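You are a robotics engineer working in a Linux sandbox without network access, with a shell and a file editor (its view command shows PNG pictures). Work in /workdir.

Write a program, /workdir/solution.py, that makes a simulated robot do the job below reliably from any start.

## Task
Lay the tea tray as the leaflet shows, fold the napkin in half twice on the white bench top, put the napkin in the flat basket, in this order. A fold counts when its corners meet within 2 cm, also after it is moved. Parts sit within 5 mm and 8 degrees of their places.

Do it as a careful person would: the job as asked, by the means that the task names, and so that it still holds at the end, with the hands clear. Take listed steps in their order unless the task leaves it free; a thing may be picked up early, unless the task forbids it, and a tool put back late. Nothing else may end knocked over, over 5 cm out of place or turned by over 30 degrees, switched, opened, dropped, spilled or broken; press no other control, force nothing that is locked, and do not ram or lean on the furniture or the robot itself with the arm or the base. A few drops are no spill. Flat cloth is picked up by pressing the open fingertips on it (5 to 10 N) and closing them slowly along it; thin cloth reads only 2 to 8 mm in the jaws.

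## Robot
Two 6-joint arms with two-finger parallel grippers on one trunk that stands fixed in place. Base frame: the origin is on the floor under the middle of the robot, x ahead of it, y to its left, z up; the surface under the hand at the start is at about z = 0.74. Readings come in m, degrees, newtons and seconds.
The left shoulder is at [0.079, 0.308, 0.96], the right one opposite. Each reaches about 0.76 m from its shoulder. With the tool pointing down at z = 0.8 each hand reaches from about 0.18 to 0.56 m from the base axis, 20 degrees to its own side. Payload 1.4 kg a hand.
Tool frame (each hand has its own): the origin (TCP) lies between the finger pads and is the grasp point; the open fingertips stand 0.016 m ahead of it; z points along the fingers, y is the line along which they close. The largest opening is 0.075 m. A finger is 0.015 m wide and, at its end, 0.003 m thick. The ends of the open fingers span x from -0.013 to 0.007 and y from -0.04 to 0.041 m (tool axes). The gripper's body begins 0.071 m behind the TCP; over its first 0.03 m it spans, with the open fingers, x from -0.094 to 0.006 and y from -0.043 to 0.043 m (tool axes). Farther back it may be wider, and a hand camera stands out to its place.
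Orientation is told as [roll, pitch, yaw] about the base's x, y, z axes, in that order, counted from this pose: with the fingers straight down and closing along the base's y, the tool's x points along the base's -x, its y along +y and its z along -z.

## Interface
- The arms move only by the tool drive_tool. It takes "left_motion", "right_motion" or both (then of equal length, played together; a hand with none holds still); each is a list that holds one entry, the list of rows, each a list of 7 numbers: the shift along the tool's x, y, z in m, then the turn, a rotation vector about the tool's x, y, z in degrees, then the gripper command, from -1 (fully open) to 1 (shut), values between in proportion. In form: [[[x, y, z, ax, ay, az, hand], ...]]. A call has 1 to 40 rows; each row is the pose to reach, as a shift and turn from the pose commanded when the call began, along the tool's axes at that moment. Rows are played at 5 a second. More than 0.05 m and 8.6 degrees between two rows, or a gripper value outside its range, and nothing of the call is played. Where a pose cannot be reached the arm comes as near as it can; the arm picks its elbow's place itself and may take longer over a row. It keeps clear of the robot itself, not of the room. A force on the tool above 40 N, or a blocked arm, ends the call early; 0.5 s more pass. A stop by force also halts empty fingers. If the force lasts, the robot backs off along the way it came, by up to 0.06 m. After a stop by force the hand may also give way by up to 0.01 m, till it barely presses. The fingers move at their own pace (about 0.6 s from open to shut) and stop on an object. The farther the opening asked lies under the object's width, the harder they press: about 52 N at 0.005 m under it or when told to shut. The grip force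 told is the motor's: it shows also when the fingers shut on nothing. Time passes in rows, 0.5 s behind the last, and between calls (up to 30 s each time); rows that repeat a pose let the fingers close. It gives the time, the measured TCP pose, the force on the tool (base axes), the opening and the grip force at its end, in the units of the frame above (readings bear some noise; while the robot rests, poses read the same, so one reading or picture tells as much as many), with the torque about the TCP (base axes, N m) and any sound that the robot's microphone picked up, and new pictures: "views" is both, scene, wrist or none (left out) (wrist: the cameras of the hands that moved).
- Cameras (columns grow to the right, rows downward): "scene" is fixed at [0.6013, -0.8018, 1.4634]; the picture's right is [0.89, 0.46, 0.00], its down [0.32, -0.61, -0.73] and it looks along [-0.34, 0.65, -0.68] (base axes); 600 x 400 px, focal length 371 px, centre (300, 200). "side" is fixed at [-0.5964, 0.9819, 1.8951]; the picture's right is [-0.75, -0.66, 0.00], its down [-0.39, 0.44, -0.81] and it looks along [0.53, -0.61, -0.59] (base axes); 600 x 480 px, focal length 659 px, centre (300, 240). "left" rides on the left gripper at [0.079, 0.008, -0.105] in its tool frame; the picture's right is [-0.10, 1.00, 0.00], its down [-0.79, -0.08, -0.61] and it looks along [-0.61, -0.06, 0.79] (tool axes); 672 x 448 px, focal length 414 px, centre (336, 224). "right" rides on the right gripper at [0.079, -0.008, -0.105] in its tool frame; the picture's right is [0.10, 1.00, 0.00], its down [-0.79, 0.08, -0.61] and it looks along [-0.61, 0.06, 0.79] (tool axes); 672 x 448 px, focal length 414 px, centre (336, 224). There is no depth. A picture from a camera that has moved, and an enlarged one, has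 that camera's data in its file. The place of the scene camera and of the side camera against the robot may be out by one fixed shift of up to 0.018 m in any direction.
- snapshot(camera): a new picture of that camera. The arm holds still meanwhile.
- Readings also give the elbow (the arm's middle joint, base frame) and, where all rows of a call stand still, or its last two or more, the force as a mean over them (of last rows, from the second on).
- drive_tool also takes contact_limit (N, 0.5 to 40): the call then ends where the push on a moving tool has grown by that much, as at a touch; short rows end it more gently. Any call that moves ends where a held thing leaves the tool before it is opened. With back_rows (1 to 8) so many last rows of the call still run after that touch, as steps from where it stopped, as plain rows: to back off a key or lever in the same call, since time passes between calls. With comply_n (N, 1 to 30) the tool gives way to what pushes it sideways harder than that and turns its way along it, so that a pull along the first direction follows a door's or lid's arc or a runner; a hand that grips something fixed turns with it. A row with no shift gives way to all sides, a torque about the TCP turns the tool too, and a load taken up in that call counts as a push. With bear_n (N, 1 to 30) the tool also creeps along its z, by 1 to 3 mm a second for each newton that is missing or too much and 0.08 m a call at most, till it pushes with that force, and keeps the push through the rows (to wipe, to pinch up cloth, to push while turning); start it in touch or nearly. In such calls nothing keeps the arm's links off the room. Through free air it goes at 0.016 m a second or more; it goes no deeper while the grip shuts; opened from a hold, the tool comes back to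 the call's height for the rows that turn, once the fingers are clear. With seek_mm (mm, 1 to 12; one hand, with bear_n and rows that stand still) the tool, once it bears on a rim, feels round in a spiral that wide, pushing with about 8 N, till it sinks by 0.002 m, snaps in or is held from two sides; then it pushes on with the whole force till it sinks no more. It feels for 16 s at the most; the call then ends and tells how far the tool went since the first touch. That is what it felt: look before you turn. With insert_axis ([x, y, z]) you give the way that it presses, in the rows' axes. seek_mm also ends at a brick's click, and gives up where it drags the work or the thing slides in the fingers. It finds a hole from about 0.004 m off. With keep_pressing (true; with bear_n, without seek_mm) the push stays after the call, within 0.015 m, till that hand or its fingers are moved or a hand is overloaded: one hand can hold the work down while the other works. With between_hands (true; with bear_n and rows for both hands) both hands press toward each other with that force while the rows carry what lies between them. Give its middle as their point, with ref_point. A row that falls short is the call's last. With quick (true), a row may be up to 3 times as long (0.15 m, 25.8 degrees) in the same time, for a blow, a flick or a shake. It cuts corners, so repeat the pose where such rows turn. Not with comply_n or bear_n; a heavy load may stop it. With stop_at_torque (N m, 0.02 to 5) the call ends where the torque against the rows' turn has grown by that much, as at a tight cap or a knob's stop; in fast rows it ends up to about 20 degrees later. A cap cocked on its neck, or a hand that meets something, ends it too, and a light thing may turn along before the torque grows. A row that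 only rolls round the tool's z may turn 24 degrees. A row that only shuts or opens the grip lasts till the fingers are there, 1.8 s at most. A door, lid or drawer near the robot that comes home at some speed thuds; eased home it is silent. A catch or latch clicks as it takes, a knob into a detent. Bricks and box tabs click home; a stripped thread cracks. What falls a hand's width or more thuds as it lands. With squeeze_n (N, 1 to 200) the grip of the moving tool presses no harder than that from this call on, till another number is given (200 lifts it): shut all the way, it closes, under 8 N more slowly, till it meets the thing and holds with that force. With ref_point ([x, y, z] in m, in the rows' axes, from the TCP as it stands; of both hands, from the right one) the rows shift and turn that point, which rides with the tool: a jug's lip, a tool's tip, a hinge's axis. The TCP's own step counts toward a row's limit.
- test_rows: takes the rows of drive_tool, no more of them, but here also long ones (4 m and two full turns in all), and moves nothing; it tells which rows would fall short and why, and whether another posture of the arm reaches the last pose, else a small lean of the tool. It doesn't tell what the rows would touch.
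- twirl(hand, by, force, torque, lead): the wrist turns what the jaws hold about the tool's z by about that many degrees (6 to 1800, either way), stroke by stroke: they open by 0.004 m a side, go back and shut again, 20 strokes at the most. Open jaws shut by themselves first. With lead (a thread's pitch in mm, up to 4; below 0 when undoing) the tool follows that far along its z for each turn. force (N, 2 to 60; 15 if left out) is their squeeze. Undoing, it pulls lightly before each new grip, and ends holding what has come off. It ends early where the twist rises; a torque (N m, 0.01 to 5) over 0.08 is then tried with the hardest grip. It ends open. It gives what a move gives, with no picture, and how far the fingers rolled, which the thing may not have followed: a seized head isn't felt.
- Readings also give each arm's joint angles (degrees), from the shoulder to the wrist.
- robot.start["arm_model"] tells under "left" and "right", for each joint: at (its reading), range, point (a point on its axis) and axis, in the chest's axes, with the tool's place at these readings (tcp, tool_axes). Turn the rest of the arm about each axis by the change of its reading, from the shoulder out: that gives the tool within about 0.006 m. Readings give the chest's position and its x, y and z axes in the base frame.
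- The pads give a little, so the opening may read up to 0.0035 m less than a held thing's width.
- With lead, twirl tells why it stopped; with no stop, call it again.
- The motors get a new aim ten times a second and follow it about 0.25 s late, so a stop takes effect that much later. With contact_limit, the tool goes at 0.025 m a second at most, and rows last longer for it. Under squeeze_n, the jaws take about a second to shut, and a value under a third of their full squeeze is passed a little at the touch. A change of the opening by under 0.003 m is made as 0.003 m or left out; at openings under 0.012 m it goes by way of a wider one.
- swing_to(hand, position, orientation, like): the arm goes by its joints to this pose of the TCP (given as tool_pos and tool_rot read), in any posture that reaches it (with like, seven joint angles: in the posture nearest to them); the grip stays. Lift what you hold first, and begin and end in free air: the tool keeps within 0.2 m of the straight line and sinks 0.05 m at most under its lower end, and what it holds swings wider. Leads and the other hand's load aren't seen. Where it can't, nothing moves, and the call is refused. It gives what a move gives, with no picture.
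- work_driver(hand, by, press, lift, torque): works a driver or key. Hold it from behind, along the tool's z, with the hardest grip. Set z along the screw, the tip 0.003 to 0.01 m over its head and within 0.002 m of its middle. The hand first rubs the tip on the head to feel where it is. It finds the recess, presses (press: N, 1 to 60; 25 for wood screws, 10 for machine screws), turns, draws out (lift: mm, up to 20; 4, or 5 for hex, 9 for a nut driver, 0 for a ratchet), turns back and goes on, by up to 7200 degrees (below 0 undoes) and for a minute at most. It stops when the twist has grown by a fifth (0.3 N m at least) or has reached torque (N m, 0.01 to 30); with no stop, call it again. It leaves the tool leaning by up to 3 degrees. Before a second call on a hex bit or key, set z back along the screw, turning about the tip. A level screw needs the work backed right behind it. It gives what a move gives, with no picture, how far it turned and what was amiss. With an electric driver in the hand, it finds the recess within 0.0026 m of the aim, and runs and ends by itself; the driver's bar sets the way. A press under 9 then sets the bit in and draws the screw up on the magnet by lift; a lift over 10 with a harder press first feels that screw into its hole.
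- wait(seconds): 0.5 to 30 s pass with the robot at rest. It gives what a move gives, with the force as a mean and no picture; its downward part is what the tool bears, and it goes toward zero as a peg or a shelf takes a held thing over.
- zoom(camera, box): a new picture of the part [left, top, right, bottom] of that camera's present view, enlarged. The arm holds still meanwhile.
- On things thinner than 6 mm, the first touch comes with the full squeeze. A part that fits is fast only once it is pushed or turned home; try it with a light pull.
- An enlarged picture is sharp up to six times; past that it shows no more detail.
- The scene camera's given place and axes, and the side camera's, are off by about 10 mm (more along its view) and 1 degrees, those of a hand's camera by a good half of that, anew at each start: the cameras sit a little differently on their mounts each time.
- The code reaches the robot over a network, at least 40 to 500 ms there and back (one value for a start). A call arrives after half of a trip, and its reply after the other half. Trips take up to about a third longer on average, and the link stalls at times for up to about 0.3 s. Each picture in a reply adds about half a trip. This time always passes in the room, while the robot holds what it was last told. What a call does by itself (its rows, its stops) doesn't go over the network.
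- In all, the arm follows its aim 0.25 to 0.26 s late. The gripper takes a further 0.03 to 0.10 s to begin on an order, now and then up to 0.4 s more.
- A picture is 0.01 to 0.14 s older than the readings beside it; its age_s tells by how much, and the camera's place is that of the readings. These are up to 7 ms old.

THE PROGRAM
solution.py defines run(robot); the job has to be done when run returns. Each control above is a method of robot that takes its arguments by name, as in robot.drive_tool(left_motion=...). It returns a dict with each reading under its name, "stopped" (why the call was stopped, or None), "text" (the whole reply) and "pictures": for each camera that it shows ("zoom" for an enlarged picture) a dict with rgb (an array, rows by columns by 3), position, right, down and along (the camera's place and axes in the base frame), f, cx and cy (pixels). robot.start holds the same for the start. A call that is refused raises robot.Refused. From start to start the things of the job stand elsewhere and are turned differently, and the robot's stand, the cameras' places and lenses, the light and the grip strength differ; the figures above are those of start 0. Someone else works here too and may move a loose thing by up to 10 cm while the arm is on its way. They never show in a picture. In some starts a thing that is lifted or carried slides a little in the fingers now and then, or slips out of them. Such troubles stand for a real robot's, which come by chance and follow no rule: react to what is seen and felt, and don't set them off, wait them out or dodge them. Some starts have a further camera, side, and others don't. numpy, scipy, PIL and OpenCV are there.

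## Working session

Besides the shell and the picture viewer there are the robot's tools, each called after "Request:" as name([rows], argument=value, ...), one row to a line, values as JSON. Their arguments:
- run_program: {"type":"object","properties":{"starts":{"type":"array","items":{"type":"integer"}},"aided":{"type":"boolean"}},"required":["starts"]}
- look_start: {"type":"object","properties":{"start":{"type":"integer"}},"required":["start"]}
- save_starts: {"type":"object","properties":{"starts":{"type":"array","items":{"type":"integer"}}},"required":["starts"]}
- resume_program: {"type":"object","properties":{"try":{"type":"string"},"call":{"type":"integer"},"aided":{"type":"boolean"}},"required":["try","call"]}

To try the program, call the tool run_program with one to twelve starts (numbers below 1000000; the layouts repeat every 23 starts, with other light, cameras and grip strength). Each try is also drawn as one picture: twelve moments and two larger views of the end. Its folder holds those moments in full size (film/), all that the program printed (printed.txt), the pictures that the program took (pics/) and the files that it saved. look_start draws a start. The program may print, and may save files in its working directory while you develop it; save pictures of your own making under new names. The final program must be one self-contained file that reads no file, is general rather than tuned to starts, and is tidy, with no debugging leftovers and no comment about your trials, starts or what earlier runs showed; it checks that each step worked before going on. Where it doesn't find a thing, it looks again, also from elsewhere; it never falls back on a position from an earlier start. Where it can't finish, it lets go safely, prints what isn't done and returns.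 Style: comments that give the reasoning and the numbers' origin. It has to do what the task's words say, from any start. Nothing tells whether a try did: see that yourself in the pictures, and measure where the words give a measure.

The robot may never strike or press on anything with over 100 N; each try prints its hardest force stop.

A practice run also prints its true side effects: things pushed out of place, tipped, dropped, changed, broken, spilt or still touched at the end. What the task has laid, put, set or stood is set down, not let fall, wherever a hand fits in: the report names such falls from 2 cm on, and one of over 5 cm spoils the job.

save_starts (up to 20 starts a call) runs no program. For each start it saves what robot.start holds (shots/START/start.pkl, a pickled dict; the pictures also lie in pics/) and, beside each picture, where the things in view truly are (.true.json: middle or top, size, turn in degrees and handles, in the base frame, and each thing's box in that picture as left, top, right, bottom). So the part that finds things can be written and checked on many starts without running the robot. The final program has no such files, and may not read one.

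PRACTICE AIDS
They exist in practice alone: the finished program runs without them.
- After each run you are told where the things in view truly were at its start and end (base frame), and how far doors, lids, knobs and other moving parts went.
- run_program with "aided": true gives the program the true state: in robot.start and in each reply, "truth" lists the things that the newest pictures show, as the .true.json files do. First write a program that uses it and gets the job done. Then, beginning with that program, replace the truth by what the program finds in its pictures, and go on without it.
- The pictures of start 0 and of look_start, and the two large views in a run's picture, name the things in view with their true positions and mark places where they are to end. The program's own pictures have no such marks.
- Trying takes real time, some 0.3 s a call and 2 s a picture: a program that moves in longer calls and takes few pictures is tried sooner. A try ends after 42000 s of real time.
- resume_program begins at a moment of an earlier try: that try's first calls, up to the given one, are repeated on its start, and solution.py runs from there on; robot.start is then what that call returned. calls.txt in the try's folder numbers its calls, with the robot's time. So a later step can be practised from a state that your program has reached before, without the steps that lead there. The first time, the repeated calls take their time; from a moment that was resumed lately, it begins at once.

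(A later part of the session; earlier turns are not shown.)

```bash
cd /workdir && cat exp/zg.py; cat mk.sh dr.sh; cat exp/common.py | head -60; cat t123.py | head -30
```

```text
@guarded
def run(robot,room,n):
    room.parts=[Part(kind,at_height(room.tray.place+room.tray.axes@[*xy,0],TRAY_FLOOR),room.tray.axes) for kind,xy in((TEAPOT,(-.045,.035)),(TIN,(.075,.05)),(CUP,(-.075,-.058)),(CUP,(0,-.058)),(CUP,(.075,-.058)))]
    C=nap(robot); room.napkin=Sheet(at_height(C.mean(0),BENCH),0.)
    fold_napkin(room); put_napkin_away(room)
#!/bin/sh
cd /workdir; cat src/*.py exp/devlog.py exp/cals.py exp/nap.py "$@" > solution.py
#!/bin/bash
(timeout ${T:-400} python3 dry.py $1 > /tmp/d1 2>&1 &  timeout ${T:-400} python3 dry.py $2 > /tmp/d2 2>&1; wait); cat /tmp/d1 /tmp/d2 | cut -c1-330
import os
def look_pose(arm,target,yaw,tilt,dist,aim=rad(24)):
    R=hand_axes(yaw,tilt); ray=R@np.array([-np.sin(aim),-0.04*arm.sign,np.cos(aim)])
    return target-dist*ray-R@arm.mount,R
class X:
    def __init__(s,robot):
        s.robot=Logged(robot); s.B=Body(s.robot); s.L,s.R=s.B.arms
        s.n=os.getcwd().split('start')[-1]; s.T=robot.start['truth']
        for a in s.B.arms: s.B.renew_aim(a)
    def get(s,n): return [np.array(t['centre']) for t in s.T if t['name']==n]
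    def go(s,arm,p,Rr,gap=None):
        q=arm.solve(np.array(p,float),Rr)
        if q is None: return False
        ok=s.B.play({arm:paced(arm,[arm.goal,q],0.04)},None if gap is None else {arm:gap})
        if not ok: print('stop',s.robot.extra()); s.B.renew_aim(arm)
        return True
    def line(s,arm,p,Rr,step=.02,gap=None,**k):
        tr=straight(arm,arm.goal,np.array(p,float),Rr)
        if tr is None: print('no line',p); return False
        ok=s.B.play({arm:paced(arm,tr,step)},None if gap is None else {arm:gap},**k)
        if not ok: print('stop',s.robot.extra())
        return ok
    def park(s,a): return s.go(a,[.22,.55*a.sign,1.05],hand_axes(.9*a.sign,.3))
    def calibrate(s):
        for a in s.B.arms:
            o,sh,m,r=map(np.array,CALS[s.n][a.side]); a.offset,a.shift,a.mount,a.mount_axes=o,sh,m,turn(r)
    def napkin(s,label=''):
        for t in s.robot.last.get('truth',[]):
            if t['name']=='napkin':
                label and print(label,t['own_corners'],t['top_z'],t['lies_open']); return np.array(t['own_corners'])
    def shot(s,tag,at=None,half=45):
        s.robot.tag=tag; v=View(s.robot.start['pictures']['scene'])
        u=v.pixels(at); r=s.robot.zoom(camera='scene',box=[int(u[0]-1.5*half),int(u[1]-half),int(u[0]+1.5*half),int(u[1]+half)])
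        return r

def redness(v):
    r,g,b=np.moveaxis(v.colour,-1,0); return ramp((r-g)/(r+.05),.08,.2)
def cloth_from_above(v,grid):
    m=(v.from_above(redness(v),grid,.742)>.5).astype(np.uint8)
    return cv2.morphologyEx(m,cv2.MORPH_CLOSE,np.ones((15,15)))
import sys,time; from fake import *
exec(open('exp/cals.py').read())
def trace(*a): pass
import lib; lib.trace=trace; lib.probe=lambda *a:None
src=open('t45.py').read(); exec(src[src.index('def laid_room'):src.index('if __name__')])
BY={int(k)%23:k for k in CALS}
def tilts(plan): return ''.join('%d%s'%(round(abs(np.degrees(p.tilt))),'+-'[int(p.spin*p.arm.sign<0)]) for p in plan.stages[0])
def S(s): return '(%.2f,%.2f,%2d)'%(*s.origin[:2],round(np.degrees(s.way)))
class Done(Exception): pass
for n in map(int,sys.argv[1].split(',')):
    room,C=laid_room(n,BY.get(n,'100')); t0=time.time(); planner=Planner(room)
    left,right=(C[0]+C[3])/2,(C[1]+C[2])/2; line,half=Sheet((left+right)/2,heading(right-left)+np.pi/2),126
    out='%2d '%n
    try:
        s=strip_spot(planner,line,half); p=plan_first_fold(planner,line,half,s); pk=plan_pick(planner,s).cost
        out+='%s cr %2.0f f1 %2.0f %s pick %4.1f %ds'%(S(s),crowding(room,(0,305),(0,235),s),p.cost,tilts(p),pk,time.time()-t0); t0=time.time()
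        if pk>SLIDE_PRICE:
            keep=lib.best_sheet; G=[]
            def bs(*a): G.append(keep(*a)); raise Done
            lib.best_sheet=bs
            try: lib.slide_strip(room,s)
            except Done: g=G[0]; out+=' SLIDE %s %.1f pick %.1f %ds'%(S(g),plan_slide(planner,s,g).cost,plan_pick(planner,g).cost,time.time()-t0)
            finally: lib.best_sheet=keep
        t0=time.time(); spot=lay_spot(room); out+=' | lay %s cr %.0f %.1f stow %.1f det %.1f %ds'%(S(spot),crowding(room,(-50,185),(-15,170),spot),plan_lay(planner,spot).cost,plan_stow(planner,spot).cost,detour(room,spot),time.time()-t0)
    except Trouble as e: out+=' NONE'
    print(out,flush=True)
```

```bash
cd /workdir; ls; wc -l src/*.py
```

```text
build.sh
cal1.py
cal2.py
cal3.py
cal4.py
caldata.pkl
caldata2.pkl
chk.py
crop.py
dev_util.py
dr.sh
dry.py
e1.py
e2.py
e3.py
exp
fake.py
fing.pkl
fing.py
fr.py
lay.py
leaf.pkl
lib.py
mk.sh
old
pics
rp.py
runs
seq.py
sh.py
shapes.pkl
shots
show.py
shp.py
shpfit.py
shut.py
solution.py
src
start0
stops.py
sub.py
sv.py
t1.py
t10.py
t100.py
t101.py
t102.py
t103.py
t104.py
t105.py
t106.py
t107.py
t108.py
t109.py
t11.py
t110.py
t111.py
t112.py
t113.py
t114.py
t115.py
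t116.py
t117.py
t118.py
t119.py
t12.py
t120.py
t121.py
t122.py
t123.py
t124.py
t125.py
t126.py
t127.py
t128.py
t129.py
t13.py
t130.py
t14.py
t15.py
t16.py
t17.py
t18.py
t19.py
t2.py
t20.py
t21.py
t22.py
t23.py
t24.py
t25.py
t26.py
t27.py
t28.py
t29.py
t3.py
t30.py
t31.py
t32.py
t33.py
t34.py
t35.py
t36.py
t4.py
t40.py
t41.py
t42.py
t43.py
t44.py
t45.py
t46.py
t47.py
t48.py
t49.py
t5.py
t50.py
t51.py
t52.py
t53.py
t54.py
t55.py
t56.py
t57.py
t58.py
t59.py
t6.py
t60.py
t61.py
t62.py
t63.py
t64.py
t65.py
t66.py
t67.py
t68.py
t69.py
t7.py
t70.py
t71.py
t72.py
t73.py
t74.py
t75.py
t76.py
t77.py
t8.py
t80.py
t81.py
t82.py
t83.py
t84.py
t85.py
t86.py
t9.py
t90.py
t91.py
t92.py
t93.py
t94.py
t95.py
t96.py
t97.py
t98.py
t99.py
tr.sh
v
vw.py
    78 src/10_geometry.py
   162 src/20_arm.py
   113 src/25_body.py
   133 src/30_view.py
   244 src/35_calibrate.py
    98 src/40_shapes.py
   227 src/45_parts.py
    40 src/47_leaflet.py
   214 src/50_room.py
   171 src/60_survey.py
   481 src/70_tray.py
   172 src/80_napkin.py
   277 src/82_pinch.py
   407 src/85_folds.py
    47 src/90_run.py
  2864 total
```

```bash
cd /workdir; cat src/85_folds.py
```

```text
# ---------------------------------------------------------------- folding the napkin
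#
# The napkin is 304 mm square and limp. A flap that is turned over springs back and drags its layers apart,
# so both folds are draped: the cloth is lifted till it hangs and is then laid down in the wanted shape.
# The tables give fingertip places in mm in a Sheet, and way, lean, tilt and spin in degrees.

def crowding(room, us, vs, sheet):
    """What it costs that a rectangle of the bench is near other things; as a last resort the cloth may brush a rim."""
    points = sheet.at(*np.moveaxis(grid_over(*np.transpose([us, vs]), 10).reshape(-1, 2, 1), 1, 0))
    gaps = [(abs(thing.local(points)[:, :2]) - half).max(axis=1) for thing, half in ((room.tray, TRAY_HALF), (room.basket, BASKET_HALF))]
    gaps += [np.linalg.norm((points - part.place)[:, :2], axis=1) - part.kind.shape.radius for part in room.parts]
    gap = np.min(gaps + [room.leaflet.distance(points)])
    return strain(max(gap, 0.008), 0.035, 0.008) + 1000 * max(0, 0.008 - gap) if gap > -0.01 else np.inf


def best_sheet(ys, price, planners):
    """The sheet that is cheapest with its price and its plans, each made by planner(sheet, limit).

    Every second place and turn is tried first, and then those round the best, or all if none will do.
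    """
    xs, ways = np.arange(0.26, 0.43, 0.02), rad(np.arange(0, 41, 8))
    best, best_index, least = None, None, np.inf
    for index in sorted(map(np.array, product(*(range(len(values)) for values in (xs, ys, ways)))), key=lambda index: (index % 2 == 0).any()):
        if best and (index % 2 == 0).any() and abs(index - best_index).max() > 1:
            continue
        sheet = min((Sheet(np.array([xs[index[0]], ys[index[1]] + nudge, BENCH]), ways[index[2]]) for nudge in (0, -0.007, 0.007)), key=price)
        cost = price(sheet)
        for planner in planners:
            cost += planner(sheet, least - cost).cost if cost < least else 0
        if cost < least:
            best, best_index, least = sheet, index, cost
    if not best:
        raise Trouble('there is no room on the bench to fold the napkin in')
    trace('SHEET', best.origin, round(np.degrees(best.way)), round(least, 1))
    return best


# First fold: both hands pinch the centre line, so that the halves hang down equally, and draw it toward the
# robot till the napkin lies behind it as a strip. Rows: v from the strip's crease, z, lean.
# The hems, 140 mm below the pinch, first graze the bench and so come to trail; a slack lay would tuck them under.
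FIRST_LAY = [(223, 175, 12), (223, 145, 12), (213, 127, 12), (148, 120, 12), (108, 95, 15), (73, 60, 35), (40, 28, 38), (18, 6, 38)]
# With 55 mm between the fingertips the ridge is high enough to be held.
RIDGE_GAP = 0.055


def first_stations(arm, line, half, strip, tilt, spin):
    def station(sheet, u, v, z, lean, leans, *more):
        return Station(sheet.pinch(arm, u - arm.sign * half, v, z, 0, lean, -tilt * np.sign(spin), spin), ((), leans, (), ()), *more)
    in_air = (12, -12, 22, -24)
    return ([station(line, 0, 0, 0, -0.3, (), RIDGE_GAP, lambda pinch: raised([pinch], 0.05)), station(line, 0, 0, 175, 0, in_air)]
            + [station(strip, 152, v, z, lean, in_air if z > 90 else (-12,)) for v, z, lean in FIRST_LAY[:-1]]
            + [station(strip, 152, *FIRST_LAY[-1], (-12,), 0.016, lambda pinch: [pinch.backed(0.05)])])


def plan_first_fold(planner, line, half, strip, limit=np.inf):
    """Each hand keeps one tilt throughout, since a change would twist the crease; it has its camera outside if it can.

    Tilted fingers press with a corner and may gather too much cloth, so a tilt is dear.
    """
    hands, extra = [], 0.0
    for arm in planner.gauges:
        best, least, price = None, limit - extra, 0.0
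        for tilt, side in sorted(product((0, 8, 16, 24, 32), (1, -1)), key=lambda style: style[0] - 10 * style[1]):
            stations, cost = first_stations(arm, line, half, strip, tilt, 90 * side * arm.sign), tilt * (tilt + 24) / 32 + 1 - side
            total = cost + planner.arrange([[station] for station in stations], least - cost).cost
            if total < least:
                best, least, price = stations, total, cost
        if not best:
            return NO_PLAN
        hands, extra = hands + [best], extra + price
    plan = planner.arrange(list(zip(*hands)), limit - extra)
    return plan._replace(cost=plan.cost + extra)


def strip_spot(planner, line, half):
    """Where the strip is best laid: in easy reach for this fold and, unless sliding it comes cheaper, for the next."""
    def pick_or_slide(strip, limit):
        # The cloth may come to lie 15 mm nearer to the trunk than it was meant to.
        return Plan(min(plan_pick(planner, strip.moved(0, -15), min(limit, DEAREST_PICK)).cost, SLIDE_PRICE), None)
    return best_sheet(line.origin[1] + np.arange(-0.06, 0.22, 0.02), partial(crowding, planner.room, (0, 305), (0, 235)),
                      [pick_or_slide, partial(plan_first_fold, planner, line, half)])


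def first_fold(room, attempt):
    """Fold the flat napkin to a strip with its crease toward the robot."""
    cloth, square, planner = room.cloth, room.cloth.squared(0.0), Planner(room)
    left, right = cloth.middle_of_side(-square.u), cloth.middle_of_side(square.u)
    # The pinches sit 22 and 28 mm inside the side hems, and a new attempt tries 4 mm farther in; much more, and the ends flare.
    line, half = Sheet((left + right) / 2, heading(right - left) + np.pi / 2).moved(-3, 0), apart(left, right) * 500 - 25 - 4 * attempt
    probe('flat', line, half)
    strip = strip_spot(planner, line, half)
    stages = plan_first_fold(planner, line, half, strip).stages
    for arm in room.body.arms:
        room.park(arm)
    pinch_shut(room, stages[0], RIDGE_GAP, lean_on(room, stages[0], RIDGE_GAP, 11))
    probe('pinched', line)
    move(room, [raised(stages[0], 0.012)], 0.004)
    move(room, stages[1:4], 0.014)
    move(room, stages[3:4], rows=6)
    check_cloth(stages[3])
    room.napkin = strip.moved(152, 74)
    move(room, stages[4:-1])
    move(room, stages[-1:], 0.008)
    probe('laid', strip)
    let_go(room, stages[-1])


# Second fold, taking up: the right hand grips the crease at the strip's left end and lifts it, turning so
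# that the end of the strip stands on edge like a fin. The left hand can then grip the fin's free corner,
# both its layers, by their faces.
CREASE_GAP, FIN_GAP = 0.04, 0.064
FIN_LIFT = [(28, 20, 45, 10, 35, -8, -65), (50, 43, 80, 25, 45, -5, -35), (68, 58, 96, 45, 45, 0, 0)]
# Where the fin's free corner hangs, and where the corner is to be in the left hand (tool axes, from the fingertips).
FIN_CORNER, BITE = (6, 157, 32), np.array([-0.031, 0.0, -0.012])
# Each hand's row while the strip hangs from both: v, z over the table's, way, lean, tilt, spin; and its leeway.
HANGING = {'left': ((122, 0, -90, 25, 0, -100), ((), (-10, 10, 20, 30), (12, 24), (-15,))),
           'right': ((18, -8, 5, 55, 0, 0), ((15, -15), (-10, 10), (), ()))}
HANG_HEIGHT = 305
# These grips are delicate and leave the arms little leeway; where they cost too much, the strip is slid elsewhere first.
DEAREST_PICK, SLIDE_PRICE = 9, 16


def hanging(room, sheet, u, z, twist=0):
    """Stations that hold the strip's end level. `twist` turns the right hand toward the way that the strip is drawn."""
    stations = []
    for arm in room.body.arms:
        (v, higher, way, lean, tilt, spin), leeway = HANGING[arm.side]
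        stations.append(Station(sheet.pinch(arm, u, v, z + higher, way, lean, tilt, spin + twist * (arm.sign < 0)), leeway))
    return stations


def fin_company(pinch):
    """The two pinches from which the left hand looks at the corner, and the one from which it goes in."""
    return [pinch.backed(0.085).shifted(side * pinch.axes[:, 1]) for side in (-0.03, 0.03)] + [pinch.backed(0.04)]


def plan_pick(planner, strip, limit=np.inf):
    left, right = planner.gauges
    crease = Station(strip.pinch(right, 19, 14, 1, 0, 20, -10, -90), ((10, -10, -20), (8, -6), (), ()),
                     CREASE_GAP, partial(crease_company, CREASE_GAP))
    lifts = [Station(strip.pinch(right, *row), ((-15,), (10,), (), ())) for row in FIN_LIFT]
    corner = strip.pinch(left, *FIN_CORNER, -90, 35, 0, -130)
    grip = Station(corner.shifted(-corner.axes @ BITE), ((20,), (10, -10), (), ()), FIN_GAP, fin_company)
    rise = [Station(strip.pinch(left, 37, 128, 72, -90, 30, 0, -120), ((), (10, 20), (12, 24), ())),
            Station(strip.pinch(right, 45, 25, 110, 25, 50, 0, 0), ((-15,), (-10,), (), ()))]
    return planner.arrange([[crease], [lifts[0]], [lifts[1]], [grip, lifts[2]], rise, hanging(planner.room, strip, 40, 200),
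                            hanging(planner.room, strip, 20, HANG_HEIGHT)], limit)


def plan_slide(planner, strip, goal, limit=np.inf):
    """Both shut hands lean on the strip's centre line, pointing away from their shoulders, and go with it."""
    def station(sheet, arm, u):
        way = np.degrees(arm.bearing(strip.at(u, 74))[0] - strip.way)
        return Station(sheet.pinch(arm, u, 74, 0, way, 15, 0, 0), ((20, -20, 40, -40), (-10, 10, 20), (), ()),
                       company=lambda pinch: raised([pinch], 0.05))
    return planner.arrange([[station(sheet, arm, u) for arm, u in zip(planner.gauges, (55, 245))]
                            for sheet in (strip, strip.halfway(goal), goal)], limit)


def slide_strip(room, strip):
    """Slide the strip to where its end is easy to take. Pressed by two fingertips, both layers go along."""
    planner = Planner(room)

    def price(goal):
        return 20 * apart(goal.origin, strip.origin) + sum(crowding(room, (0, 305), (0, 150), sheet) for sheet in (goal, strip.halfway(goal)))
    # It may end a centimetre short of its goal, or beyond it.
    picks = [lambda goal, limit, by=by: plan_pick(planner, goal.moved(by, by), limit) for by in (-7, 7)]
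    goal = best_sheet(room.basket.place[1] + np.arange(0.22, 0.46, 0.02), price, picks + [partial(plan_slide, planner, strip)])
    stages = plan_slide(planner, strip, goal).stages
    for arm in room.body.arms:
        room.park(arm)
    pushes = lean_on(room, stages[0], 0.0, 7)
    room.napkin = goal.moved(152, 74)
    move(room, stages[1:] + stages[-1:], 0.008, pushes=pushes)
    probe('slid', goal)
    unpress(room, stages[-1], pushes)
    move(room, [raised(stages[-1], 0.05)], 0.008)
    room.park(room.body.left)


def handy_strip(room):
    """The frame of the strip, once it lies where its end can be taken."""
    strip = room.cloth.near_left(room.napkin.way)
    if not plan_pick(Planner(room), strip, DEAREST_PICK).stages:
        probe('slide', strip)
        slide_strip(room, strip)
        find_napkin(room, FOLDED_EDGE)
    return room.cloth.near_left(room.napkin.way)


def take_corner(room, strip, grip, fin):
    """Grip the fin's free corner with the left hand, which first looks at it from two sides."""
    views, looks = [], fin_company(grip)[:2]
    hover(room, looks[0], FIN_GAP)
    for look in looks:
        move(room, [[look]])
        room.body.settle([grip.arm], 0.002, 1)
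        views.append(room.body.look(grip.arm))
    expected = strip.at(*FIN_CORNER)
    corner = raised_corner(room, views, expected, expected - fin.tips)
    corner = probe('corner', strip, corner, 2)
    if np.linalg.norm(corner - expected) > 0.045:
        raise Trouble('the end of the strip has not come up')
    grip = grip.shifted(corner - grip.tips - grip.axes @ BITE)
    if room.gauge(grip.arm, alone=True, touching=True)(grip.reached(grip.arm.goal), FIN_GAP) < -0.004:
        raise Trouble('there is no room for the left hand at the corner')
    move(room, [[grip.backed(0.04)], [grip]], 0.008)
    room.body.settle([grip.arm], 0.0015, 2)
    change_jaws(room, [grip], 0.012)
    shut(room, [grip])
    try:
        check_cloth([grip], 0.0014)
    except Trouble:
        change_jaws(room, [grip], FIN_GAP)
        move(room, [[grip.backed(0.085)]], 0.008)
        raise


def take_end(room, strip, attempt):
    """Take the strip by its left end with both hands and lift it till it hangs free."""
    left, right = room.body.arms
    stages = plan_pick(Planner(room), strip).stages
    if not stages:
        raise Trouble('the hands do not reach the end of the strip')
    room.park(left)
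    take_crease(room, deeper(stages[0][0], attempt), CREASE_GAP, run_up=attempt % 2)
    grip, fin = stages[3]
    move(room, stages[1:3] + [[fin]])
    room.body.settle([right], 0.002, 2)
    probe('fin', strip)
    try:
        take_corner(room, strip, grip, fin)
    except Trouble:
        # The end goes back the way it came, so that the strip lies flat for another attempt.
        room.park(left)
        move(room, [stages[2], stages[1], raised(stages[0], 0.006)], 0.008)
        let_go(room, [right.pinch])
        raise
    move(room, stages[4:], 0.014)
    check_cloth(stages[-1])
    probe('hang', strip)


# Second fold, laying: rows (u, z, twist) in a Sheet that has the strip's free end at u = 0. The end grazes the
# bench, is dragged a little so that it lies straight, and half of the strip is paid out behind it.
SECOND_LAY = [(-60, HANG_HEIGHT, 0), (-50, 280, 12), (-25, 262, 24), (43, 240, 40), (97, 198, 40), (130, 162, 36), (146, 144, 32)]
# Then the held end goes back over the laid half, the jaws turning to lie flat: the left hand's row, the right one's.
FOLD_BACK = [((114, 122, 130, -86, 32, 0, -97), (114, 17, 127, 0, 55, 0, 0)),
             ((72, 122, 92, -82, 42, 0, -94), (76, 17, 93, 0, 52, 0, -38)),
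             ((40, 122, 51, -77, 50, 0, -91), (45, 17, 56, 0, 48, 0, -68)),
             ((19, 122, 20, -75, 55, 0, -90), (24, 17, 28, 0, 45, 0, -85))]
BACK_LEEWAY = ((15, -15), (10, -10), (12, 24), ()), ((15,), (-10, -20), (), (20,))
LOWER_CORNER = (0, 138)


def plan_lay(planner, spot, limit=np.inf):
    stages = [hanging(planner.room, spot, *row) for row in SECOND_LAY]
    stages += [[Station(spot.pinch(arm, *row), leeway) for arm, row, leeway in zip(planner.gauges, rows, BACK_LEEWAY)]
               for rows in FOLD_BACK]
    stages[-1][0] = stages[-1][0]._replace(gap=0.016, company=lambda pinch: [pinch.shifted(-0.012 * UP), pinch.backed(0.05)])
    stages[-1][1] = stages[-1][1]._replace(gap=0.02, company=lambda pinch: [pinch.shifted(-0.035 * spot.v)])
    return planner.arrange(stages, limit)


def lay_spot(room):
    """Where the second fold is best made: in easy reach, and so that the packet can be drawn into the basket."""
    planner = Planner(room)
    return best_sheet(room.basket.place[1] + np.arange(0.22, 0.46, 0.02),
                      lambda sheet: crowding(room, (-50, 185), (-15, 170), sheet) + detour(room, sheet),
                      [partial(plan_stow, planner), partial(plan_lay, planner)])


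def second_fold(room, attempt):
    """Fold the strip to a packet that has its crease on the right, toward the basket."""
    left, right = room.body.arms
    was_moved(room, room.basket)
    strip, spot = handy_strip(room), lay_spot(room)
    probe('strip', strip)
    stages = plan_lay(Planner(room), spot).stages
    take_end(room, strip, attempt)
    room.napkin = spot.moved(76, 64)
    move(room, stages[:1], 0.012)
    move(room, stages[:1], rows=5)
    probe('over', spot)
    move(room, stages[1:4])
    probe('drawn', spot)
    move(room, stages[4:7])
    probe('apex', spot)
    # Halfway back the left hand's camera sees the lower corner, and the rest of the way is aimed at that.
    move(room, stages[7:9], 0.01)
    lower = expected = spot.at(*LOWER_CORNER)
    for _ in range(3):
        lower, sure = flat_corner(room, room.body.look(left), lower, spot.v - spot.u)
        if sure:
            break
        move(room, [[pinch.shifted(lower - expected) for pinch in stages[8]]], 0.008)
    # The corner that shows is that of the outer of two layers; the aim is halfway between theirs.
    lower = lower + 0.0035 * spot.u
    lower = probe('lower', spot, lower, 0)
    lower = lower - 0.006 * spot.v
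    move(room, [[pinch.shifted(lower - expected) for pinch in stage] for stage in stages[8:] + stages[-1:]], 0.008)
    probe('down', spot)
    change_jaws(room, [right.pinch.opened(0.016)], 0.02)
    move(room, [[right.pinch.shifted(0.006 * UP - 0.035 * spot.v)]], 0.008)
    last = left.pinch._replace(tips=at_height(lower - left.pinch.axes @ BITE, BENCH + 0.009))
    move(room, [[last]] * 2, 0.006)
    probe('low', spot)
    let_go(room, [last])
    move(room, [raised([left.pinch], 0.03)])


# ---------------------------------------------------------------- into the basket
#
# Hung from one pinch the packet would fall open. So it is drawn along the bench by its crease, which keeps
# the layers trailing in line, and over the basket's rim.

# The grip is near the closed corner, where it drags no layer over another: mm in from the crease and from the near side.
BITE_DEPTH, BITE_ALONG, PIN_GAP = 16, 40, 0.07
# Held off its middle, the packet trails square to the basket when it is drawn this many degrees aslant.
SLANT = 26
# Rows (u, v, z, lean) in the lane. The hand overshoots, so that the trailing hems drop off the rim.
INTO_BASKET = [(0, 199, 50, 40), (0, 144, 52, 40), (0, 64, 48, 35), (0, 10, 42, 30), (8, -18, 40, 28), (1, -3, 24, 22), (0, 0, 11, 20)]


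def basket_sheet(room):
    """The frame in the basket's middle whose v leads out over its left side."""
    return Sheet(room.basket.place, np.pi / 2 + wrapped(4 * room.basket.yaw) / 4)


def lane(room):
    """The frame where the pinch is to end for the packet to lie in the basket's middle; v leads back along its way."""
    square = basket_sheet(room)
    return Sheet(square.at(BITE_ALONG - 83, BITE_DEPTH - 83), square.way - rad(SLANT))


def detour(room, packet):
    """What it costs that the packet has too short a run to swing into the lane."""
    aside, run, _ = lane(room).local(packet.at(152 - BITE_DEPTH, BITE_ALONG))
    return max(0, abs(aside) - 0.6 * (run - INTO_BASKET[0][1])) / 20


def scoop_company(grip):
    """The wide open hand with its lower fingertip just under the crease, beside it, and above that."""
    under, beside = (grip.opened(FULL_GAP).shifted(-back * flat(grip.way)) for back in (0.01, 0.036))
    return [under, beside, beside.shifted(0.04 * UP)]


def plan_stow(planner, packet, limit=np.inf, crease=152):
    (left, right), way_in, leeway = planner.gauges, lane(planner.room), ((), (-10, 10), (10, 20, -10, -20), ())
    pin = Station(packet.pinch(left, 40, 72, 0, -90, 30, 0, 0), ((15, -15, 30, -30), (-10, 10), (), ()), PIN_GAP,
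                  lambda pinch: raised([pinch], 0.04))
    grip = packet.pinch(right, crease - BITE_DEPTH, BITE_ALONG, 1, 90, 35, 0, 90)
    stages = [[pin, Station(grip, ((), (), (10, -10, -20), ()), FULL_GAP, scoop_company)],
              [Station(grip.shifted(0.008 * packet.u + 0.021 * UP), leeway)]]
    stages += [[Station(way_in.pinch(right, u, v, z, SLANT, lean, 0, 90), leeway)] for u, v, z, lean in INTO_BASKET]
    return planner.arrange(stages, limit)


def take_packet(room, pin, grip):
    """Slide the right hand's lower finger under the crease and shut it, while the left hand holds the layers in place."""
    left, right = room.body.arms
    under, beside, above = scoop_company(grip)
    room.park(right)
    hover(room, pin.shifted(0.04 * UP), PIN_GAP)
    hover(room, above, FULL_GAP)
    check_unmoved(room, right)
    touch_bench(room, beside, beside.tips[2] - grip.tips[2])
    move(room, [raised([beside], 0.005), raised([under], 0.002)], 0.005)
    room.body.settle([right], 0.001, 2)
    move(room, [raised([pin], 0.016), [pin]], 0.005)
    pushes = press(room, [pin], 7)
    for attempt in range(3):
        bite = deeper(grip, attempt)
        if attempt:
            change_jaws(room, raised(scoop_company(bite)[:1], 0.002), FULL_GAP)
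        change_jaws(room, [bite.opened(0.012)], 0.012)
        shut(room, [bite])
        # Under 2.3 mm the jaws hold only the outer layer, which they would draw off the inner one.
        if right.gap > 0.0023:
            break
    unpress(room, [pin], pushes)
    move(room, [raised([pin], 0.04)], 0.008)
    room.park(left)
    check_cloth([grip])


def stow(room, attempt):
    """Draw the packet into the basket."""
    was_moved(room, room.basket)
    packet = room.cloth.near_left(room.napkin.way)
    crease = packet.local(room.cloth.hem(packet.at(100, BITE_ALONG), packet.u))[0]
    probe('packet', packet, crease)
    stages = plan_stow(Planner(room), packet, crease=crease).stages
    if not stages:
        raise Trouble('the hands do not reach the folded napkin')
    pin, grip = stages[0]
    take_packet(room, pin, deeper(grip, attempt))
    probe('gripped', packet)
    move(room, stages[1:2], 0.008)
    move(room, stages[2:3], 0.01)
    check_cloth(stages[2])
    room.napkin = Sheet(room.basket.place, basket_sheet(room).way - np.pi / 2)
    probe('entry', basket_sheet(room))
    move(room, stages[3:-1])
    move(room, stages[-1:], 0.008)
    probe('in', basket_sheet(room))
    let_go(room, stages[-1], 0.04)
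```

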